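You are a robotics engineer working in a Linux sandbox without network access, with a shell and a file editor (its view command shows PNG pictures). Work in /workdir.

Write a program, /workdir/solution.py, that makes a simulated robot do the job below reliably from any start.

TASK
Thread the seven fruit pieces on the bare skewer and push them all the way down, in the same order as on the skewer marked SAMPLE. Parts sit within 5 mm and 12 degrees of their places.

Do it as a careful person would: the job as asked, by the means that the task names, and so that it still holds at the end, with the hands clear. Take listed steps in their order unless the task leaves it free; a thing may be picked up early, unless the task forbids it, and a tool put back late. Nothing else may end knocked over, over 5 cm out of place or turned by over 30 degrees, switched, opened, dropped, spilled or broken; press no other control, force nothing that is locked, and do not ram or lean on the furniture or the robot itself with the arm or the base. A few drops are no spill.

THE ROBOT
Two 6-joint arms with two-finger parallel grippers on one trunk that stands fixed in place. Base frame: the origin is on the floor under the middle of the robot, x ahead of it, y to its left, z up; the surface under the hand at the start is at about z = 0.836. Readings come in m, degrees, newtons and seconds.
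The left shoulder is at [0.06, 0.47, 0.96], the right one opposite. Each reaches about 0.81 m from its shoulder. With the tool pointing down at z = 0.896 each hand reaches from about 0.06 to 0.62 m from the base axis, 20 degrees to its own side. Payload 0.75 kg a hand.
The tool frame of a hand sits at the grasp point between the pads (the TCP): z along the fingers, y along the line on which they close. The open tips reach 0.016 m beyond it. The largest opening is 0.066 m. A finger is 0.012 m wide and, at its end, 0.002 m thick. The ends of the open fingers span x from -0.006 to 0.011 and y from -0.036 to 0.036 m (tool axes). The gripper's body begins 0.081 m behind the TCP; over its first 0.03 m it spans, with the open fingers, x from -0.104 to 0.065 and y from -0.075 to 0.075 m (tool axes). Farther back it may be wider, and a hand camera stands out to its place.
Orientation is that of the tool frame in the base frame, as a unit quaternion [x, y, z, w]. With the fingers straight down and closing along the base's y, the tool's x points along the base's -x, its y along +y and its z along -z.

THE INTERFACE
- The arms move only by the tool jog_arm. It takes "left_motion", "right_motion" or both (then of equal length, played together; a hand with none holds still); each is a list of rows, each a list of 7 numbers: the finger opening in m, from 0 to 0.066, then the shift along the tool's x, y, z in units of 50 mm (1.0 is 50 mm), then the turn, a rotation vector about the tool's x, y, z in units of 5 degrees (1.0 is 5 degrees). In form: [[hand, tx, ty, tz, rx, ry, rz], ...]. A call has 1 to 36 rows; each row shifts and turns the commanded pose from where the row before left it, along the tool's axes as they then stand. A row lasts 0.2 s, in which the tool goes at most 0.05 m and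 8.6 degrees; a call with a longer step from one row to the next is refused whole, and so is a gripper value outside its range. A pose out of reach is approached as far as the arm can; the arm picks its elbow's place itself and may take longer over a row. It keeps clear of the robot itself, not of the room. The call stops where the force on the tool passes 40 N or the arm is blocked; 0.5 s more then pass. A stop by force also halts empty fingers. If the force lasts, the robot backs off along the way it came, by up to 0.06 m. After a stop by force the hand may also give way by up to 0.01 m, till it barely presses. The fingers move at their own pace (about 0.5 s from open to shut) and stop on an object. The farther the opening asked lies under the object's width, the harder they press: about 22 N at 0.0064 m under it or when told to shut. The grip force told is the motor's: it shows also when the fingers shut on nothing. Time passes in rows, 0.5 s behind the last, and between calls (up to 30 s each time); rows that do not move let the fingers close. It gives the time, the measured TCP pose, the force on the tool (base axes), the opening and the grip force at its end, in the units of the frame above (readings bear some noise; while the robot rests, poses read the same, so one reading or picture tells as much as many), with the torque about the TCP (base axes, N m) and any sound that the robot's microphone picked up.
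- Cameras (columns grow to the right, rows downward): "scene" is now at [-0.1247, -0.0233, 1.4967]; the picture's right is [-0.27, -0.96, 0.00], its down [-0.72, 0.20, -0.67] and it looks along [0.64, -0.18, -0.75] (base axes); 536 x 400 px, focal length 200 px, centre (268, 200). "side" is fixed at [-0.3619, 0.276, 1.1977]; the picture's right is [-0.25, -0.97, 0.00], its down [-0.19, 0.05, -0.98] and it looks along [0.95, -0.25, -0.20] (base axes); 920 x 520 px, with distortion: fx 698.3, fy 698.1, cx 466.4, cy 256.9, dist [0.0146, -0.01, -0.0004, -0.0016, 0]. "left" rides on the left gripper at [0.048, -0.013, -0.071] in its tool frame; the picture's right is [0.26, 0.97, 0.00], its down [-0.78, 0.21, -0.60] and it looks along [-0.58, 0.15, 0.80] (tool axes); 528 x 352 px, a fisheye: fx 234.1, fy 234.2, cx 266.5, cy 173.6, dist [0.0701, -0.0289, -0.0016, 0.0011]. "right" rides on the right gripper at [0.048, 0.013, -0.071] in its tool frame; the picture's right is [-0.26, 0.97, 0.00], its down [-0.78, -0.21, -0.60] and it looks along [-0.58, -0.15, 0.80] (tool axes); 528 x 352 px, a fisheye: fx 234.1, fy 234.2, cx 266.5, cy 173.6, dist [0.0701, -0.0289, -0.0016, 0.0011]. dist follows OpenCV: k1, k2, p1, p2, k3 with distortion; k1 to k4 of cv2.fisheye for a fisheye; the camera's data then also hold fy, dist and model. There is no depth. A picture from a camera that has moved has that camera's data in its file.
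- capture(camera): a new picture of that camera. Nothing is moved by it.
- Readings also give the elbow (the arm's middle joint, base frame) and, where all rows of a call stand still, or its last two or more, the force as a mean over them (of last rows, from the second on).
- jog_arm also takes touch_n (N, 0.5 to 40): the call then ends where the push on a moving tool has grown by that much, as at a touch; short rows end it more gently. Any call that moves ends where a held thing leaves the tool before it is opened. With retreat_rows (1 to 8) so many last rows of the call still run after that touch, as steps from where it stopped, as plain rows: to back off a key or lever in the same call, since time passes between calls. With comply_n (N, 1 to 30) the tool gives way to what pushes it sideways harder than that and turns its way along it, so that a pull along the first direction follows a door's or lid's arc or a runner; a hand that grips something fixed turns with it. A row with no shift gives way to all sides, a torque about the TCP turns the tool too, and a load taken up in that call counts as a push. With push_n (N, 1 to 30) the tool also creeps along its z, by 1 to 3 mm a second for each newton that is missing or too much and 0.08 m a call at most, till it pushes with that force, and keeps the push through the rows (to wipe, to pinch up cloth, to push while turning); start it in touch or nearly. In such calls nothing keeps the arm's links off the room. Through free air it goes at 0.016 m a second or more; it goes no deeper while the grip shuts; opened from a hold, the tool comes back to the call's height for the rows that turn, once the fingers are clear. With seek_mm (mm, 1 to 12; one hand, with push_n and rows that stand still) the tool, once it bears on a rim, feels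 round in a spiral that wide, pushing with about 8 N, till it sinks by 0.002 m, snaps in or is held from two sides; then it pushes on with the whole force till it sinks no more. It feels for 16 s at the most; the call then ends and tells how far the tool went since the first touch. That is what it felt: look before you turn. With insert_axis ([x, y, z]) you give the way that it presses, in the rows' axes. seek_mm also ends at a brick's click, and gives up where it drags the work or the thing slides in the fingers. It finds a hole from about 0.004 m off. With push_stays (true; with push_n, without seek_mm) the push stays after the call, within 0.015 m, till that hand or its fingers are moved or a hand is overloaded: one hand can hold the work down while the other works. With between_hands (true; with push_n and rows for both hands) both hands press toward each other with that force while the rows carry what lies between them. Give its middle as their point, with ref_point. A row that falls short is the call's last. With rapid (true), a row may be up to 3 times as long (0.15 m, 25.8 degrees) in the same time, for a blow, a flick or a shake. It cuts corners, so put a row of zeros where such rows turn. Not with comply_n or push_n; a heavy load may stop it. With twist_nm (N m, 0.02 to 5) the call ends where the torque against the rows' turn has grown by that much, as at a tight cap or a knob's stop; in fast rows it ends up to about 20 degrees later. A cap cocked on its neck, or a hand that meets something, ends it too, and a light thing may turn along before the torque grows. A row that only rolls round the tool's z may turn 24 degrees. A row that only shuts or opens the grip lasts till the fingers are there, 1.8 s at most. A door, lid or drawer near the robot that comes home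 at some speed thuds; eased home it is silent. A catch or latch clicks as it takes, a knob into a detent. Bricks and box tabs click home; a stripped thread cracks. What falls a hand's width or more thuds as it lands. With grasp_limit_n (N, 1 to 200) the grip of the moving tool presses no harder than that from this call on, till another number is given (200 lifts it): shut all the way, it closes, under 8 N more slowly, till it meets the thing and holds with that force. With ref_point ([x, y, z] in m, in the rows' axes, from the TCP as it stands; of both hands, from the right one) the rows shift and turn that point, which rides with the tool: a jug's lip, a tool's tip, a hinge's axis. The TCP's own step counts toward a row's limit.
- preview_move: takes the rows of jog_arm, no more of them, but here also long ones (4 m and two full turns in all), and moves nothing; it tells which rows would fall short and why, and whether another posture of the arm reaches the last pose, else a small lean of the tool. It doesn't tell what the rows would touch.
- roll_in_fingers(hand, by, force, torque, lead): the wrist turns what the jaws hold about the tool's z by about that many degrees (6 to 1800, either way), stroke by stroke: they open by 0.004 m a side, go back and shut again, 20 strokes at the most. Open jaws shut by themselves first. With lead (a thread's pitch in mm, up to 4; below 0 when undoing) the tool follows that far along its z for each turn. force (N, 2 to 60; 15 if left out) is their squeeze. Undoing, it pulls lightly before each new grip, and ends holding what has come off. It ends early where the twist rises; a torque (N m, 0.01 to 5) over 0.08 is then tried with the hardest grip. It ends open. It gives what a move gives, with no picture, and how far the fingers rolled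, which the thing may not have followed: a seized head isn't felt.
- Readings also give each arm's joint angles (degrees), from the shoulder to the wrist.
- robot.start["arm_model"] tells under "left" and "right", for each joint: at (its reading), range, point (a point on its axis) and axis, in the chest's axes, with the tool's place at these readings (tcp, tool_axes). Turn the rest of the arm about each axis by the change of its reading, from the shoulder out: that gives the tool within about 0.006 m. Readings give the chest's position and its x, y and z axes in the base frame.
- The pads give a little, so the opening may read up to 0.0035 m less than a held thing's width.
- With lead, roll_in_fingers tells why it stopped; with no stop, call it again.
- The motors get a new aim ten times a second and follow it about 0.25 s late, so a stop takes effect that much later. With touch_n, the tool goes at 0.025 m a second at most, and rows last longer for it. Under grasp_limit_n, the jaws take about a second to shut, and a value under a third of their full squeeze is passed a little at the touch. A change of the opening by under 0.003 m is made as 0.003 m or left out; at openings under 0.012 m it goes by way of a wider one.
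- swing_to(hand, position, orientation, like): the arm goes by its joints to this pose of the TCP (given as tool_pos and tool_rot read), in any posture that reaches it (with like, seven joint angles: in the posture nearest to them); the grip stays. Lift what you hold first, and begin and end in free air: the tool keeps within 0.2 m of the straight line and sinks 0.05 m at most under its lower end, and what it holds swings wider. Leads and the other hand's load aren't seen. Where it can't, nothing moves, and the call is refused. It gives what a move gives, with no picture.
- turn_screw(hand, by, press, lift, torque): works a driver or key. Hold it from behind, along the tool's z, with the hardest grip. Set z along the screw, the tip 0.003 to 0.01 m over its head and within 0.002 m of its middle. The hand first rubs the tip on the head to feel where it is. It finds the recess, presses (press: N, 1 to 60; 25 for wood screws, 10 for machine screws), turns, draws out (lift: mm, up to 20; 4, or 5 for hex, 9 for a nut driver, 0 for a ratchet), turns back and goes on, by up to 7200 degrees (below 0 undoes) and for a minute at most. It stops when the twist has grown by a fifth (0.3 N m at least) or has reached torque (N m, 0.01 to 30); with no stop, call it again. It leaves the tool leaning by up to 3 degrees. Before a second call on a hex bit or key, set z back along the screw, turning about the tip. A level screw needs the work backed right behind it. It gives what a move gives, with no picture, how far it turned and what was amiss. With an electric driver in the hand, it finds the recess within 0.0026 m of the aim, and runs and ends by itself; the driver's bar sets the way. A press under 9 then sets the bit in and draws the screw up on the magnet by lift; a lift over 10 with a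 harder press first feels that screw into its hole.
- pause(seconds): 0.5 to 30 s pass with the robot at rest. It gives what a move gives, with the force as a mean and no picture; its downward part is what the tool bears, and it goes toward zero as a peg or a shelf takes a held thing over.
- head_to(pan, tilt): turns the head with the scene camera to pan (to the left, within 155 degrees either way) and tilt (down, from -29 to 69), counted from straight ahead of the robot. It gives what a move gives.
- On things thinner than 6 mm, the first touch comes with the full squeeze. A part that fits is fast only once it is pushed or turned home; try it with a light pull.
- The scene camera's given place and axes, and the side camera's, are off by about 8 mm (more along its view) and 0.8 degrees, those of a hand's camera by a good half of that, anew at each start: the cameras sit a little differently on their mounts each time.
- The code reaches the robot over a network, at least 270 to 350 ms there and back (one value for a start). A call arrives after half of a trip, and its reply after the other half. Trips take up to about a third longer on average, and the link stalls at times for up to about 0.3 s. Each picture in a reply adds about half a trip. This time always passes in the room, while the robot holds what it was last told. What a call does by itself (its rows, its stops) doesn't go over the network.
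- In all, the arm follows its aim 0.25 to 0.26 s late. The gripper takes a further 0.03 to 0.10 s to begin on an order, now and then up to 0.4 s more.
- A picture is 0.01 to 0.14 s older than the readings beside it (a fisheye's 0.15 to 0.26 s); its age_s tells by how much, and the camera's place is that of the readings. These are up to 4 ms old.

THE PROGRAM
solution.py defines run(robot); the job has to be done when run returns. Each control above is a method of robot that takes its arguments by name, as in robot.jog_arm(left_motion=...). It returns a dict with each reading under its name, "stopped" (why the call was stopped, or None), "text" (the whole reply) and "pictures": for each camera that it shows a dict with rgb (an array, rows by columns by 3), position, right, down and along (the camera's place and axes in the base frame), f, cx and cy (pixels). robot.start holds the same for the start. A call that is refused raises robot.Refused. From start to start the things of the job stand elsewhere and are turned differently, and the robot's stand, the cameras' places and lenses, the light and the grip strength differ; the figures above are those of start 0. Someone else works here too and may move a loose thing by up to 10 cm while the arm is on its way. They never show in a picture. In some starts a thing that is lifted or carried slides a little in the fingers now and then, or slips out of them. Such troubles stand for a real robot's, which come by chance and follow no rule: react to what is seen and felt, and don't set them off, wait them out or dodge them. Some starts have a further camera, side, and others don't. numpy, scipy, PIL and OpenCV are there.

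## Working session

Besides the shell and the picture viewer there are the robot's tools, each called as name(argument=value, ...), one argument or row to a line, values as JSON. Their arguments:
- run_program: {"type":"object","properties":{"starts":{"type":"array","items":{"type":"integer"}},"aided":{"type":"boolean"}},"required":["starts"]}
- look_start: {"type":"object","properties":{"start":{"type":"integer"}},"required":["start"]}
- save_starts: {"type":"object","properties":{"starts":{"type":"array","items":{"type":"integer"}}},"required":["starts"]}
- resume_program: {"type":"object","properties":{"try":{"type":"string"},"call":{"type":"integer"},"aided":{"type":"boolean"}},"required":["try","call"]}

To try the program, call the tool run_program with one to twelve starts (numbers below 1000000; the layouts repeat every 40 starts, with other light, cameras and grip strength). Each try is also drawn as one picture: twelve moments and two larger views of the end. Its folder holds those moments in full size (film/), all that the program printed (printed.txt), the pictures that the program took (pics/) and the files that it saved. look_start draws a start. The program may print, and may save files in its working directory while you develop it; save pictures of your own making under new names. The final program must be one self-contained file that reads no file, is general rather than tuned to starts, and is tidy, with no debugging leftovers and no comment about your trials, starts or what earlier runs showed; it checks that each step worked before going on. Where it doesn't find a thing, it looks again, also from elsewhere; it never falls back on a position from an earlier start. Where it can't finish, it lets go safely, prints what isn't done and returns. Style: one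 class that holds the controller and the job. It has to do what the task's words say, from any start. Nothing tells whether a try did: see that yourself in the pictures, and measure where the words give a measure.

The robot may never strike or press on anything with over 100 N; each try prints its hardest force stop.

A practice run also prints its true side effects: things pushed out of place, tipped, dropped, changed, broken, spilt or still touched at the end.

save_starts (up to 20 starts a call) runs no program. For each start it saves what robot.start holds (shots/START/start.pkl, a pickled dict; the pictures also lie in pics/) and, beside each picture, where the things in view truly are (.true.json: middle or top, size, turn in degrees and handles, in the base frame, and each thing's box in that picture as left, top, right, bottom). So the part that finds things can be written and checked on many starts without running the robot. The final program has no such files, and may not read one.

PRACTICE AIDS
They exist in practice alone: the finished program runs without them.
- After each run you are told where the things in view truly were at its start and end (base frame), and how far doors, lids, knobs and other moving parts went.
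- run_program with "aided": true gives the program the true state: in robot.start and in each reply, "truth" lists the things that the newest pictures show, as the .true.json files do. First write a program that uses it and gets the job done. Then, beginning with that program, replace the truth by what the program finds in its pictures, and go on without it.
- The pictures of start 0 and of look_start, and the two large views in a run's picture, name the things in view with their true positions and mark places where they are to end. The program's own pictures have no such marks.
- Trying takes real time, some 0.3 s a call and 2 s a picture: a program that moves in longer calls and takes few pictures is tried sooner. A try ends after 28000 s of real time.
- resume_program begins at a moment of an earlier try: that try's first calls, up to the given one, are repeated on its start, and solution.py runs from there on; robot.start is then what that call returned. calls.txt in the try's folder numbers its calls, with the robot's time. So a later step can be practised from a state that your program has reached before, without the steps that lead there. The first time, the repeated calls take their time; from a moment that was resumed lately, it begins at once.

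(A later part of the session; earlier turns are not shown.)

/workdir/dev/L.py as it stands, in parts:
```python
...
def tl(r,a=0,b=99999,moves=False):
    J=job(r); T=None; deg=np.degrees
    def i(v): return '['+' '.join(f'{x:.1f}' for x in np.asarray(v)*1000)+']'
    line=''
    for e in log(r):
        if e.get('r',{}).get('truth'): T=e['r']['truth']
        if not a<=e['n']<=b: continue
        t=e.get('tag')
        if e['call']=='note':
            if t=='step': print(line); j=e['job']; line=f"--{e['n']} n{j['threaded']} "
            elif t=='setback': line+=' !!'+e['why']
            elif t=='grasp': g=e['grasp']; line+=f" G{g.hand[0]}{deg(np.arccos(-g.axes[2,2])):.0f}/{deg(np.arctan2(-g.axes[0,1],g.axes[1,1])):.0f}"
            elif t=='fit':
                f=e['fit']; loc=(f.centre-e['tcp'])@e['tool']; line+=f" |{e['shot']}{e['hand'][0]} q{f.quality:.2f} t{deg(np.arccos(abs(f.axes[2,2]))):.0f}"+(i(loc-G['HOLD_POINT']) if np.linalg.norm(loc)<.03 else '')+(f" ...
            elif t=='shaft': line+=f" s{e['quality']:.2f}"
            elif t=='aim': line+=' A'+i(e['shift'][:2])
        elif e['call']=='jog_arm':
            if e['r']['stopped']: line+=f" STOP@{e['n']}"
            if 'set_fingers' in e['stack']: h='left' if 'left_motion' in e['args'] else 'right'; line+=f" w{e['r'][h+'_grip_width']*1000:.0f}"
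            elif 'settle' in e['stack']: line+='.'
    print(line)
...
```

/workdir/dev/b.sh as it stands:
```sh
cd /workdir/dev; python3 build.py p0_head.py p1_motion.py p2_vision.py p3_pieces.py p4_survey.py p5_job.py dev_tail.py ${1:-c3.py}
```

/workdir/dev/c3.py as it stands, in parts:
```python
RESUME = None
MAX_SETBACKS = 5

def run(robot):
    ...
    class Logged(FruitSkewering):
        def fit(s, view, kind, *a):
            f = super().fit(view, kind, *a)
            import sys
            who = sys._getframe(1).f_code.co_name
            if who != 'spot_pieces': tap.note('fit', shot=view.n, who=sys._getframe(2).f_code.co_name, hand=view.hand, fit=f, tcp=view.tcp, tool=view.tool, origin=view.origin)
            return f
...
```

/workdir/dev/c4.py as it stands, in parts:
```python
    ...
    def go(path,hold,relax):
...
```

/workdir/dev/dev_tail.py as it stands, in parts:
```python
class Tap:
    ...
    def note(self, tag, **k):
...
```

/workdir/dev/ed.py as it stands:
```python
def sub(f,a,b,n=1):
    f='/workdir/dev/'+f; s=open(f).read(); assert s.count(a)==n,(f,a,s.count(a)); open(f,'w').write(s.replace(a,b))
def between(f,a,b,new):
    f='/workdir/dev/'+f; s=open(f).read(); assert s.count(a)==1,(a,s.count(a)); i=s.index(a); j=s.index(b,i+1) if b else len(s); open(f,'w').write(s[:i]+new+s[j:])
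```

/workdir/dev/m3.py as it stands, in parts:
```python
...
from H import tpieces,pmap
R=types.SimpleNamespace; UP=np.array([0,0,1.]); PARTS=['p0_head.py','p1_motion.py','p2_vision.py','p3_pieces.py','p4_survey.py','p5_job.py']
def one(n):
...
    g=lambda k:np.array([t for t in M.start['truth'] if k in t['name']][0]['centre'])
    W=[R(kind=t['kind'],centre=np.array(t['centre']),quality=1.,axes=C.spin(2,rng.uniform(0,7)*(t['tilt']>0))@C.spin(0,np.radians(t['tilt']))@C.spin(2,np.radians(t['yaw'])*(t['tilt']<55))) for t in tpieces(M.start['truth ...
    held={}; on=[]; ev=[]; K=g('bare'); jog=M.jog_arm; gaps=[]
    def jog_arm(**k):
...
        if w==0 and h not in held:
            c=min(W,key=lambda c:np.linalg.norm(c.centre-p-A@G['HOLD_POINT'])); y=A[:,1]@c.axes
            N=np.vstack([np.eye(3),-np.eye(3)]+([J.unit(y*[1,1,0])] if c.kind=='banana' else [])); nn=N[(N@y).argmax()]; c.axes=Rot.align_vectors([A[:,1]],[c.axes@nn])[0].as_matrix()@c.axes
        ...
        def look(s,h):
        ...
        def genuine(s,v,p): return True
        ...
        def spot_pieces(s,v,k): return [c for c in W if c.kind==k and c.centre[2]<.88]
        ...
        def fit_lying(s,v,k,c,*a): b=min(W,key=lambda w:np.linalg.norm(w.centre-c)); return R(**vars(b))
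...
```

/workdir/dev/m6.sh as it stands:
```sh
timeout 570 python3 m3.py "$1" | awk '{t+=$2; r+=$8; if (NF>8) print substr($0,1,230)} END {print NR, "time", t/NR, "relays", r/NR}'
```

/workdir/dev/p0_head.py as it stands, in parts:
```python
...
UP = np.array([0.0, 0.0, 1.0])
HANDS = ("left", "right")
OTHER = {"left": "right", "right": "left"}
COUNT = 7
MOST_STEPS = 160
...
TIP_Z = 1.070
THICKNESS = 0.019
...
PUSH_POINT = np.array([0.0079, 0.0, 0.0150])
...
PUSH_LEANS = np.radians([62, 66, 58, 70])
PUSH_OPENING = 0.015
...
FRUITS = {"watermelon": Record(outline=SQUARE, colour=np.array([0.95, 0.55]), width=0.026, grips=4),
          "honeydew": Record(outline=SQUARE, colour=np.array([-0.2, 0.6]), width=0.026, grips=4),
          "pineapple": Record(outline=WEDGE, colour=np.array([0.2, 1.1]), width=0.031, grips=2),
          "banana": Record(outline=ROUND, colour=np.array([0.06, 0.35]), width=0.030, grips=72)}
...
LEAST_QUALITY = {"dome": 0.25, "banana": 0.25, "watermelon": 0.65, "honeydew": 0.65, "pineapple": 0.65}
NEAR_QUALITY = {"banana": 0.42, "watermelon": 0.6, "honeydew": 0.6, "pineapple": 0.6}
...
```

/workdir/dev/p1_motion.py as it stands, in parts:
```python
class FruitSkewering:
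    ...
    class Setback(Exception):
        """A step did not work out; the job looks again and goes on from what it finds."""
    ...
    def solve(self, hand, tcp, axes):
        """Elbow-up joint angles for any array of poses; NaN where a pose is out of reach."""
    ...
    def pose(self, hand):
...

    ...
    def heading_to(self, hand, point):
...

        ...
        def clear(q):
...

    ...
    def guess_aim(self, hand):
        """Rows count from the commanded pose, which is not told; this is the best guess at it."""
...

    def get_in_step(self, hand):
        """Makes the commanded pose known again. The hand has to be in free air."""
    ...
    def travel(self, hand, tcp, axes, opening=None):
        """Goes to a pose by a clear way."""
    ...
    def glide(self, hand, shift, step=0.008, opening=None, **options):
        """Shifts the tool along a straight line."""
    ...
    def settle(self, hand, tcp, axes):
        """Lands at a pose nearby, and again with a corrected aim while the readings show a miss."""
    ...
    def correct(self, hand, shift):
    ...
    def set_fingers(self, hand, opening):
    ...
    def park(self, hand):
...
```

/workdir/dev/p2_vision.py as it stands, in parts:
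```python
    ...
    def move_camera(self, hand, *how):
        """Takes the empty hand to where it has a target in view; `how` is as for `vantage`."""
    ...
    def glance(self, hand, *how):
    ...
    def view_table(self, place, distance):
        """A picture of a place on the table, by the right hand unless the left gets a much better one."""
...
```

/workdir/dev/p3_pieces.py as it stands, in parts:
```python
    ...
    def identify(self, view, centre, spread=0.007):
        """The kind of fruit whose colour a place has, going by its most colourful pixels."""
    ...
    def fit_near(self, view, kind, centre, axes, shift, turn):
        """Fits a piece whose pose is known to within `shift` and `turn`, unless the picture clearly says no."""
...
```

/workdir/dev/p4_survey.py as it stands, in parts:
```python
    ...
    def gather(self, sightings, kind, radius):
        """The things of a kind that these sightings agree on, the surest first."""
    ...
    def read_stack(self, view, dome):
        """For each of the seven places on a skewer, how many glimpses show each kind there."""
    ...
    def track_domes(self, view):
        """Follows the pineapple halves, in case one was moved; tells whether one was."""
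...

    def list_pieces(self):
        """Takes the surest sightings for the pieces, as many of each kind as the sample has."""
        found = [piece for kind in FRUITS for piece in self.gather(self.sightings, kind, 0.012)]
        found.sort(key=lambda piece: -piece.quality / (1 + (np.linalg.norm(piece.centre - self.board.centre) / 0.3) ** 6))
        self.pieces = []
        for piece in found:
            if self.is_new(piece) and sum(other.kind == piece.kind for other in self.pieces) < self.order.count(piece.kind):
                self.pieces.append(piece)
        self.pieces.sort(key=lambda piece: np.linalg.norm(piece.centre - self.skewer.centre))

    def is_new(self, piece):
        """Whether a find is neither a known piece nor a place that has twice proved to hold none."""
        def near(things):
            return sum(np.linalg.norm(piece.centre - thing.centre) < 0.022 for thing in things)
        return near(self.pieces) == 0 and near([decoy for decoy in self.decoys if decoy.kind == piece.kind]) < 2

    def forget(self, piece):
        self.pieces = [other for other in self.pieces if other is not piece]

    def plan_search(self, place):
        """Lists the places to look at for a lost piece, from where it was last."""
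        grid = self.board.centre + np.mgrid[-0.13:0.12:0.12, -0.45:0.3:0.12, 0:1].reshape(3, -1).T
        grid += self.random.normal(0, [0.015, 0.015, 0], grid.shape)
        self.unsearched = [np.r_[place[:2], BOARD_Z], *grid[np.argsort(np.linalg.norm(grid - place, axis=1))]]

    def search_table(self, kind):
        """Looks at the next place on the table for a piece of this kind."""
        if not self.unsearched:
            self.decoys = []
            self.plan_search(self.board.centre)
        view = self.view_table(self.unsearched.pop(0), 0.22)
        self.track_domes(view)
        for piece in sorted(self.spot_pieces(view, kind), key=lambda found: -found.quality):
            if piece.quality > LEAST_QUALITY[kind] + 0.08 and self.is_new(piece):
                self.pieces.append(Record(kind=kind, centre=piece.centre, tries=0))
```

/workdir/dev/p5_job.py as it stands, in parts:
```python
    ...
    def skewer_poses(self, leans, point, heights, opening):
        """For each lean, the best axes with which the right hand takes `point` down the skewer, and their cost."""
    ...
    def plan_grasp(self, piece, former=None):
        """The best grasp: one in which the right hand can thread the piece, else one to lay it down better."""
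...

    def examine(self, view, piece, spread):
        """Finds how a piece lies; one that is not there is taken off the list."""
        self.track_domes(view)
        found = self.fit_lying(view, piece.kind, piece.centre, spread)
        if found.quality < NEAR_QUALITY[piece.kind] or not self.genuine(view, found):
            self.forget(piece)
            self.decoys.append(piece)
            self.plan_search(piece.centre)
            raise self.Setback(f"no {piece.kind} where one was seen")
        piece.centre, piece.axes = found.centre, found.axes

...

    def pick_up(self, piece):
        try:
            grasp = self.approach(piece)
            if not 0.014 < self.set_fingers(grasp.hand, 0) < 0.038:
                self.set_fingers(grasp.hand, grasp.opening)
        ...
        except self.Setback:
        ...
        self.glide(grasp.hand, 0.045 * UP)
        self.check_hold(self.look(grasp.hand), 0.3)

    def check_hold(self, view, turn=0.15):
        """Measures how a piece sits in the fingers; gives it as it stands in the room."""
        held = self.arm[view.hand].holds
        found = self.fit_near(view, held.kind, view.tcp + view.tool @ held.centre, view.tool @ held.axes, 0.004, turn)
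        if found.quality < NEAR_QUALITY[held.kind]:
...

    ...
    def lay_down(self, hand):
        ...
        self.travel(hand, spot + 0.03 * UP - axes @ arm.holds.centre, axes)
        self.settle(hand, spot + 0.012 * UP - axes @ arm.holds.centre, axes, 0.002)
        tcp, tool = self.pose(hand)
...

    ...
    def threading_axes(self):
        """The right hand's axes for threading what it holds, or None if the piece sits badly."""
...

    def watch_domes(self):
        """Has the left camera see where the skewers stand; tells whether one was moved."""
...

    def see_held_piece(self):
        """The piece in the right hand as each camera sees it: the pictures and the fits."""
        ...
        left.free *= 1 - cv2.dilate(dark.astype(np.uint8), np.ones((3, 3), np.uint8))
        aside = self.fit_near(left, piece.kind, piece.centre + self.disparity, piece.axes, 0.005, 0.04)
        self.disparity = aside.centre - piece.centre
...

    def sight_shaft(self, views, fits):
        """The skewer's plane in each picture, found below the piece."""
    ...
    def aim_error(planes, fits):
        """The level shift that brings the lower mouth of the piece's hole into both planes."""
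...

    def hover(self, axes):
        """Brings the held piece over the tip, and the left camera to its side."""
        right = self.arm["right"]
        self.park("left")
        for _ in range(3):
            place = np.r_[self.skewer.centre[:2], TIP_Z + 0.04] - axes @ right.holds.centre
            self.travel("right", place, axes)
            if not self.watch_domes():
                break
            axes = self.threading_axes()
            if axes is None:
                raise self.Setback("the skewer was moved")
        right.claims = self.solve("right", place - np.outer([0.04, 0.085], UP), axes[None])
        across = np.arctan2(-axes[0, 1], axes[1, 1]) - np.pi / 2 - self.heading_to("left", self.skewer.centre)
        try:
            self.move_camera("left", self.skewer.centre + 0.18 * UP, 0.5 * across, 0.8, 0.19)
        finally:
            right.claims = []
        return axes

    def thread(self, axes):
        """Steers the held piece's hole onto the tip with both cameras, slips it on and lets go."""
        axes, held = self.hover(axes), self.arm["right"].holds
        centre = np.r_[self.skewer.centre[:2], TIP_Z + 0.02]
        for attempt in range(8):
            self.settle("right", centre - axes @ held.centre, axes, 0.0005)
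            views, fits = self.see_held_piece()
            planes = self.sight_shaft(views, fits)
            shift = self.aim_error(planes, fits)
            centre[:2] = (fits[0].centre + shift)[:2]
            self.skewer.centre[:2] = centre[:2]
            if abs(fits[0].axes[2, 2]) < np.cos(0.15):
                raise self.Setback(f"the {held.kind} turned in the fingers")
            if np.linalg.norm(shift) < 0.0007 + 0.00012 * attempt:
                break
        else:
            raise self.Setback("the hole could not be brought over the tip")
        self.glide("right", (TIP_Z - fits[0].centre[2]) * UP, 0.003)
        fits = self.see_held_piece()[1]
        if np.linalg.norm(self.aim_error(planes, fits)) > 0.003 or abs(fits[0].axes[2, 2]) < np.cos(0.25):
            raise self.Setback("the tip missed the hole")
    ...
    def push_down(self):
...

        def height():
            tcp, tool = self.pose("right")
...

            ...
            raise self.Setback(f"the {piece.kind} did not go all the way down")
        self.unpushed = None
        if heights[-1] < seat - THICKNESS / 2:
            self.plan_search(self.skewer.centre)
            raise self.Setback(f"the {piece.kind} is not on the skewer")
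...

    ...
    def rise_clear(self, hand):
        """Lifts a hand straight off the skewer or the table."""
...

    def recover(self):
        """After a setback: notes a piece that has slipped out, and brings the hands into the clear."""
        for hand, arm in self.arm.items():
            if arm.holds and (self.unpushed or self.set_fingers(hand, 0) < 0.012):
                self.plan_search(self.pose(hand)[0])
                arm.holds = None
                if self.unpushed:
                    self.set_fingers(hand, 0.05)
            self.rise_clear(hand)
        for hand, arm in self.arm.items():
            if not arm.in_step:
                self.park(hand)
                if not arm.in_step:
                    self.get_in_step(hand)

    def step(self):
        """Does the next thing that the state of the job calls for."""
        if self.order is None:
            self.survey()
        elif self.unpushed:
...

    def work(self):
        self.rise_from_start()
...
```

```bash
cd /workdir/dev; python3 - <<'EOF'
import sys; sys.path.insert(0,'/workdir/dev')
from ed import *
between('p4_survey.py',"    def list_pieces(","    def forget(",'''    def list_pieces(self):
        """Lists the pieces, the surest first. An overexposed pineapple wedge can pass for a banana."""
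        def sureness(piece):
            remote = np.linalg.norm(piece.centre - self.board.centre) / 0.3
            return piece.quality * (0.35 if piece.kind == "banana" else 1) / (1 + remote ** 6)

        self.pieces = []
        found = [piece for kind in FRUITS for piece in self.gather(self.sightings, kind, 0.012)]
        for piece in sorted(found, key=sureness, reverse=True):
            if self.is_new(piece) and sum(other.kind == piece.kind for other in self.pieces) < self.order.count(piece.kind):
                self.pieces.append(piece)

    def is_new(self, piece):
        """Whether a find is no known thing, nor at a place that has twice proved to hold no such piece."""
        def near(things, radius):
            return sum(np.linalg.norm(piece.centre - thing.centre) < radius for thing in things)

        decoys = [decoy for decoy in self.decoys if decoy.kind == piece.kind]
        return near(self.pieces, 0.022) + near([self.skewer, self.sample], 0.066) == 0 and near(decoys, 0.022) < 2

    def note_pieces(self, view, kind):
        for piece in sorted(self.spot_pieces(view, kind), key=lambda found: -found.quality):
            if piece.quality > LEAST_QUALITY[kind] + 0.1 and self.is_new(piece):
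                self.pieces.append(Record(kind=kind, centre=piece.centre, tries=0))

''')
between('p4_survey.py','''        for piece in sorted(self.spot_pieces(view, kind), key=lambda found: -found.quality):
            if piece.quality > LEAST_QUALITY[kind] + 0.08''',None,'''        self.note_pieces(view, kind)
''')
between('p5_job.py',"    def examine(","    def pick_up(",'''    def examine(self, view, piece, spread, first=False):
        """Finds how a piece lies. If it is not there, the list is put right from this picture."""
        self.track_domes(view)
        found = self.fit_lying(view, piece.kind, piece.centre, spread)
        if found.quality < NEAR_QUALITY[piece.kind] or (first and not self.genuine(view, found)):
            self.forget(piece)
            self.decoys.append(piece)
            self.plan_search(piece.centre)
            for kind in {piece.kind, self.identify(view, piece.centre)} & set(self.order[self.threaded:]):
                self.note_pieces(view, kind)
            raise self.Setback(f"no {piece.kind} where one was seen")
        piece.centre, piece.axes = found.centre, found.axes

    def approach(self, piece):
        """Brings the open fingers round a piece, looking again at each stage; gives the grasp."""
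        self.examine(self.view_table(piece.centre, 0.15), piece, 0.006, first=True)
        grasp = self.plan_grasp(piece)
        for _ in range(4):
            self.park(OTHER[grasp.hand])
            self.travel(grasp.hand, grasp.tcp + 0.03 * UP, grasp.axes, grasp.opening)
            self.examine(self.look(grasp.hand), piece, 0.004)
            former, grasp = grasp, self.plan_grasp(piece, grasp)
            if grasp.hand == former.hand and np.trace(former.axes.T @ grasp.axes) > 2.96:
                break
        else:
            raise self.Setback(f"the pictures disagree on how the {piece.kind} lies")
        self.settle(grasp.hand, grasp.tcp, grasp.axes)
        for attempt in range(3):
            view = self.look(grasp.hand)
            found = self.fit_near(view, piece.kind, piece.centre, piece.axes, 0.002, 0.04)
            if found.quality > NEAR_QUALITY[piece.kind]:
                grasp.tcp = grasp.tcp + found.centre - piece.centre
                piece.centre, piece.axes = found.centre, found.axes
            miss = grasp.tcp - view.tcp
            if np.linalg.norm(miss @ view.tool * [1, 0.7, 0.8]) < 0.002 + 0.0008 * attempt:
                return grasp
            if np.linalg.norm(miss) > 0.012:
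                break
            self.correct(grasp.hand, miss)
        raise self.Setback(f"the fingers did not get round the {piece.kind}")

''')
sub('p5_job.py',"self.check_hold(self.look(grasp.hand), 0.3)","self.check_hold(self.look(grasp.hand), 0.07)")
sub('p5_job.py',"def check_hold(self, view, turn=0.15):","def check_hold(self, view, turn=0.04):")
sub('p5_job.py',"view.tool @ held.axes, 0.004, turn)","view.tool @ held.axes, 0.002, turn)")
sub('p5_job.py',"self.settle(hand, spot + 0.012 * UP - axes @ arm.holds.centre, axes, 0.002)","self.settle(hand, spot + 0.012 * UP - axes @ arm.holds.centre, axes)")
sub('p5_job.py',"piece.axes, 0.005, 0.04)","piece.axes, 0.004, 0.03)")
between('p5_job.py',"    def watch_domes(","    def see_held_piece(",'''    def stand_by(self, poses, *how):
        """Takes the left camera to a view that leaves the right hand room for these poses."""
        self.arm["right"].claims = self.solve("right", *poses)
        try:
            self.move_camera("left", *how)
        finally:
            self.arm["right"].claims = []

    def watch_domes(self, poses):
        """Has the left camera see from afar where the skewers stand; tells whether one was moved."""
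        self.stand_by(poses, self.skewer.centre + 0.04 * UP, 0, 0.5, 0.36)
        return self.track_domes(self.look("left"))

''')
between('p5_job.py',"    def hover(","        def height():",'''    def hover(self, axes):
        """Brings the held piece over the tip, and the left camera to its side."""
        self.park("left")
        for _ in range(3):
            place = np.r_[self.skewer.centre[:2], TIP_Z + 0.04] - axes @ self.arm["right"].holds.centre
            poses = place - np.outer([0.04, 0.085], UP), axes[None]
            self.travel("right", place, axes)
            if not self.watch_domes(poses):
                break
            axes = self.threading_axes()
            if axes is None:
                raise self.Setback("the skewer was moved")
        across = np.arctan2(-axes[0, 1], axes[1, 1]) - np.pi / 2 - self.heading_to("left", self.skewer.centre)
        self.stand_by(poses, self.skewer.centre + 0.18 * UP, 0.5 * across, 0.8, 0.19)
        return axes

    def line_up(self, axes):
        """Steers the held piece's hole over the tip with both cameras; gives the piece and the skewer's planes."""
        held = self.arm["right"].holds
        self.settle("right", np.r_[self.skewer.centre[:2], TIP_Z + 0.02] - axes @ held.centre, axes)
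        for attempt in range(8):
            views, fits = self.see_held_piece()
            planes = self.sight_shaft(views, fits)
            shift = self.aim_error(planes, fits)
            self.skewer.centre[:2] = (fits[0].centre + shift)[:2]
            if abs(fits[0].axes[2, 2]) < np.cos(0.17):
                raise self.Setback(f"the {held.kind} turned in the fingers")
            shift[2] = TIP_Z + 0.02 - fits[0].centre[2]
            size = np.linalg.norm(shift * [1, 1, 0.1])
            if size < 0.001 + 0.0001 * attempt:
                return fits[0], planes
            self.correct("right", shift * (1 - 0.0004 / size))
        raise self.Setback("the hole could not be brought over the tip")

    def thread(self, axes):
        """Slips the held piece onto the skewer and lets go."""
        piece, planes = self.line_up(self.hover(axes))
        self.glide("right", (TIP_Z - piece.centre[2]) * UP, 0.003)
        fits = self.see_held_piece()[1]
        if np.linalg.norm(self.aim_error(planes, fits)) > 0.0035 or abs(fits[0].axes[2, 2]) < np.cos(0.25):
            raise self.Setback("the tip missed the hole")
        self.unpushed = fits[0]
        self.glide("right", (TIP_Z - 0.036 - fits[0].centre[2]) * UP, 0.004)
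        for _ in range(3):
            self.unpushed = self.check_hold(self.look("right"))
            if self.unpushed.centre[2] < TIP_Z - 0.02:
                break
            self.glide("right", -0.007 * UP, 0.004)
        self.set_fingers("right", self.state["right_grip_width"] + 0.022)
        self.arm["right"].holds = None
        self.rise_clear("right")

    def straddle(self, piece, seat):
        """Brings the fingers over the threaded piece, one on either side of the skewer."""
        heights = np.linspace(seat, TIP_Z + 0.03, 8)
        axes, cost = self.skewer_poses(PUSH_LEANS, PUSH_POINT, heights, PUSH_OPENING)
        axes = axes[(cost + 10 * np.abs(PUSH_LEANS - PUSH_LEANS[0])).argmin()]
        foot = self.skewer.centre * [1, 1, 0] - axes @ PUSH_POINT
        moved = self.watch_domes((foot + np.outer(heights[::2] + 0.03, UP), axes[None]))
        self.travel("right", foot + (TIP_Z + 0.027) * UP, axes, PUSH_OPENING)
        if moved or self.track_domes(self.look("left")):
            raise self.Setback("the skewer was moved")
        self.settle("right", foot + (TIP_Z + 0.012) * UP, axes)
        centre = np.r_[self.skewer.centre[:2], piece.centre[2]]
        for _ in range(3):
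            view = self.look("right")
            found = self.fit_near(view, piece.kind, centre, piece.axes, 0.005, 0.08)
            miss = (found.centre - view.tcp - view.tool @ PUSH_POINT) * [1, 1, 0]
            if found.quality < NEAR_QUALITY[piece.kind] or np.linalg.norm(miss) < 0.0022:
                break
            self.correct("right", miss)
            centre = found.centre

    def push_down(self):
        """Slides the threaded piece down till it sits on the last one."""
        piece, seat = self.unpushed, self.skewer.filled_to + THICKNESS
        self.straddle(piece, seat)

''')
between('p5_job.py',"    def recover(","    def step(",'''    def recover(self):
        """After a setback: notes a piece that has slipped out, and brings the hands into the clear."""
        for hand, arm in self.arm.items():
            if arm.holds and (self.unpushed or self.set_fingers(hand, 0) < 0.012):
                tcp, tool = self.pose(hand)
                lost = Record(kind=arm.holds.kind, centre=tcp + tool @ arm.holds.centre, axes=tool @ arm.holds.axes)
                arm.holds = None
                self.set_fingers(hand, 0.05)
                self.plan_search(tcp)
                if np.linalg.norm(lost.centre - np.r_[self.skewer.centre[:2], TIP_Z]) < 0.012:
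                    self.unpushed = lost
            self.rise_clear(hand)
        for hand, arm in self.arm.items():
            if not arm.in_step:
                self.park(hand)
                if not arm.in_step:
                    self.get_in_step(hand)

''')
between('p5_job.py',"    def work(",None,'''    def check_stack(self):
        """Reads the filled skewer from the side and compares it with the sample."""
        self.park("left")
        view = self.glance("right", self.skewer.centre + 0.08 * UP, 0.0, 0.85, 0.18, 0.1)
        self.track_domes(view)
        seen = [list(FRUITS)[kind] for kind in self.read_stack(view, self.skewer).argmax(1)]
        if seen != self.order:
            print(f"The skewer seems to hold {seen}, but the sample holds {self.order}.")

    def let_go(self, hand):
        """Leaves the hand empty and out of the way."""
        if self.arm[hand].holds:
            self.lay_down(hand)
        self.park(hand)

    def attempt(self, action, *arguments):
        """Runs an action, after recovering from the last setback if there was one; tells whether it worked."""
        try:
            if self.shaken:
                self.shaken = False
                self.recover()
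            action(*arguments)
        except (self.Setback, self.robot.Refused) as setback:
            print(f"Setback: {setback}.")
            self.shaken = True
        return not self.shaken

    def work(self):
        self.attempt(self.rise_from_start)
        for _ in range(MOST_STEPS):
            self.attempt(self.step)
            if self.threaded == COUNT:
                self.attempt(self.check_stack)
                break
        for hand in HANDS:
            any(self.attempt(self.let_go, hand) for _ in range(3))
        if self.threaded == COUNT:
            print("All seven pieces are on the skewer and pushed down.")
        else:
            print(f"Not done: only {self.threaded} of {COUNT} pieces are on the skewer and pushed down.")
''')
sub('p0_head.py',"        self.unpushed = None\n","        self.unpushed = None\n        self.shaken = False\n")
EOF
cat m3.py | head -120; cat build.py
```

```text
import os,sys; os.environ['OMP_NUM_THREADS']=os.environ['OPENBLAS_NUM_THREADS']='1'
from mock import *
import time,io,contextlib,traceback
from H import tpieces,pmap
R=types.SimpleNamespace; UP=np.array([0,0,1.]); PARTS=['p0_head.py','p1_motion.py','p2_vision.py','p3_pieces.py','p4_survey.py','p5_job.py']
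def one(n):
    G={}; exec(compile(''.join(open('/workdir/dev/'+p).read() for p in PARTS),'parts','exec'),G); C=G['FruitSkewering']; G['MOST_STEPS']=50; M=Mock(n%40); M.G=G; rng=np.random.default_rng(n)
    g=lambda k:np.array([t for t in M.start['truth'] if k in t['name']][0]['centre'])
    W=[R(kind=t['kind'],centre=np.array(t['centre']),quality=1.,axes=C.spin(2,rng.uniform(0,7)*(t['tilt']>0))@C.spin(0,np.radians(t['tilt']))@C.spin(2,np.radians(t['yaw'])*(t['tilt']<55))) for t in tpieces(M.start['truth'])]
    held={}; on=[]; ev=[]; K=g('bare'); jog=M.jog_arm; gaps=[]
    def jog_arm(**k):
        h='left' if 'left_motion' in k else 'right'; w=k[h+'_motion'][-1][0]; jog(**k); J=M.job; p,A=J.goal_pose(h)
        if w==0 and h not in held:
            c=min(W,key=lambda c:np.linalg.norm(c.centre-p-A@G['HOLD_POINT'])); y=A[:,1]@c.axes
            N=np.vstack([np.eye(3),-np.eye(3)]+([J.unit(y*[1,1,0])] if c.kind=='banana' else [])); nn=N[(N@y).argmax()]; c.axes=Rot.align_vectors([A[:,1]],[c.axes@nn])[0].as_matrix()@c.axes
            held[h]=(c,(c.centre-p)@A,A.T@c.axes); ev.append(f"{h[0].upper()}{c.kind[0]}{np.degrees(np.arccos(-A[2,2])):.0f}")
        if h in held:
            c,a,b=held[h]; c.centre,c.axes=p+A@a,A@b; M.st[h+'_grip_width']=np.ptp(J.corners(c.kind,c.centre,c.axes)@A[:,1])
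            if w>0:
                del held[h]; M.st[h+'_grip_width']=w
                if c.centre[2]>1: on.append(c); ev.append(f"T{np.degrees(np.arccos(-A[2,2])):.0f}/{np.degrees(np.arctan2(-A[0,1],A[1,1])):.0f};")
                else:
                    t=np.degrees(np.arccos(min(abs(c.axes[2,2]),1))); ev.append(f'd{t:.0f}' if t>2 else 'd')
                    if t<50: c.axes=Rot.align_vectors([UP],[c.axes[:,2]*np.sign(c.axes[2,2])])[0].as_matrix()@c.axes
        if w==G['PUSH_OPENING']:
            z=(p+A@G['PUSH_POINT'])[2]; s=.905+.019*len(on)
            if z<s: M.sync(h,J.solve(h,p+(s-z)*UP,A),G); on[-1].centre=np.r_[K[:2],s-.0095]
        return M.st
    M.jog_arm=jog_arm
    class S(C):
        def look(s,h):
            M.pics+=1; p,A=s.pose(h); return R(hand=h,tcp=p,tool=A,origin=p+A@s.arm[h].eye,reading=s.joints(h))
        def calibrate(s,V): return V
        def develop(s,v): return v
        def align_arms(s): pass
        def genuine(s,v,p): return True
        def spot_domes(s,v): return [R(kind='dome',centre=np.r_[g(k)[:2],.87],quality=1) for k in('bare','sample')]
        def spot_board(s,V): return R(centre=g('board')+.004*UP,axes=np.eye(3),quality=1)
        def spot_pieces(s,v,k): return [c for c in W if c.kind==k and c.centre[2]<.88]
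        def read_order(s,V): s.order='pineapple watermelon banana pineapple honeydew watermelon pineapple'.split(); s.skewer.filled_to=.905
        def fit_lying(s,v,k,c,*a): b=min(W,key=lambda w:np.linalg.norm(w.centre-c)); return R(**vars(b))
        fit_near=fit_lying
        def see_held_piece(s): V=[s.look('right'),s.look('left')]; p=s.check_hold(V[0]); gaps.append((np.linalg.norm(V[1].origin-p.centre),abs(np.cross(*[s.unit((v.origin-K)*[1,1,0]) for v in V])[2]))); return V,[p,p]
        def sight_shaft(s,V,F): N=[s.unit(np.cross(UP,K-v.origin)) for v in V]; return [(x,x@K) for x in N]
    J=S(M); M.job=J; t0=time.time(); out=io.StringIO()
    with contextlib.redirect_stdout(out):
        try: J.work()
        except Exception: traceback.print_exc(file=out)
    L=out.getvalue().splitlines(); gaps=np.array(gaps+[(0,1)])
    return f"{n} {time.time()-t0:.0f}s c{M.calls} p{M.pics} d{gaps[:,0].max():.2f} s{gaps[:,1].min():.2f} "+(' '.join(ev[:40]) if V_ else f"relays {sum(e[0]=='d' for e in ev)}")+' '+' | '.join(f'{L.count(l)}x {l}' for l in dict.fromkeys(L) if not l.startswith('7 of'))[:900]
V_=len(sys.argv)>2
if __name__=="__main__":
    for l in pmap(one,eval(sys.argv[1])): print(l)
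import sys
parts=sys.argv[1:]
open('/workdir/solution.py','w').write(''.join(open('/workdir/dev/'+p).read() for p in parts))Traceback (most recent call last):
  File "<stdin>", line 232, in <module>
  File "/workdir/dev/ed.py", line 2, in sub
    f='/workdir/dev/'+f; s=open(f).read(); assert s.count(a)==n,(f,a,s.count(a)); open(f,'w').write(s.replace(a,b))
                                                  ^^^^^^^^^^^^^
AssertionError: ('/workdir/dev/p0_head.py', '        self.unpushed = None\n', 0)
```

```bash
cd /workdir/dev; python3 - <<'EOF'
import sys; sys.path.insert(0,'/workdir/dev')
from ed import *
sub('p1_motion.py',"        self.unpushed = None\n","        self.unpushed = None\n        self.shaken = False\n")
sub('p1_motion.py','''        for hand in HANDS:
            self.guess_aim(hand)
            path =''','''        for hand in HANDS:
            self.guess_aim(hand)
        for hand in HANDS:
            path =''')
sub('m3.py',"def genuine(s,v,p): return True","def genuine(s,v,p): return True\n        def check_stack(s): s.park('left'); s.glance('right', s.skewer.centre + 0.08 * UP, 0.0, 0.85, 0.18, 0.1)")
sub('m3.py',"def fit_lying(s,v,k,c,*a):","def fit_lying(s,v,k,c,*a):")
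sub('m3.py',"startswith('7 of')","startswith('All seven')")
sub('c3.py',"MAX_SETBACKS = 5","MAX_SETBACKS = 10")
sub('c3.py',"tap.note('fit', shot=view.n, who=sys._getframe(2).f_code.co_name,","tap.note('fit', shot=view.n, who=sys._getframe(2).f_code.co_name, by=sys._getframe(3).f_code.co_name,")
sub('L.py',"elif 'settle' in e['stack']","elif 'land' in e['stack']")
EOF
grep -n "Refused" mock.py | head -3; time sh m6.sh "range(40)"
```

```text
6:    class Refused(Exception): pass
25 20s c226 p122 d0.20 s1.00 relays 3 1x Setback: no clear way for the right arm.
40 time 14.65 relays 2.4
real	4m57.914s
user	8m54.868s
sys	0m43.309s
```

```bash
cd /workdir/dev; sh b.sh; python3 -m py_compile ../solution.py
```

```text
(no output)
```

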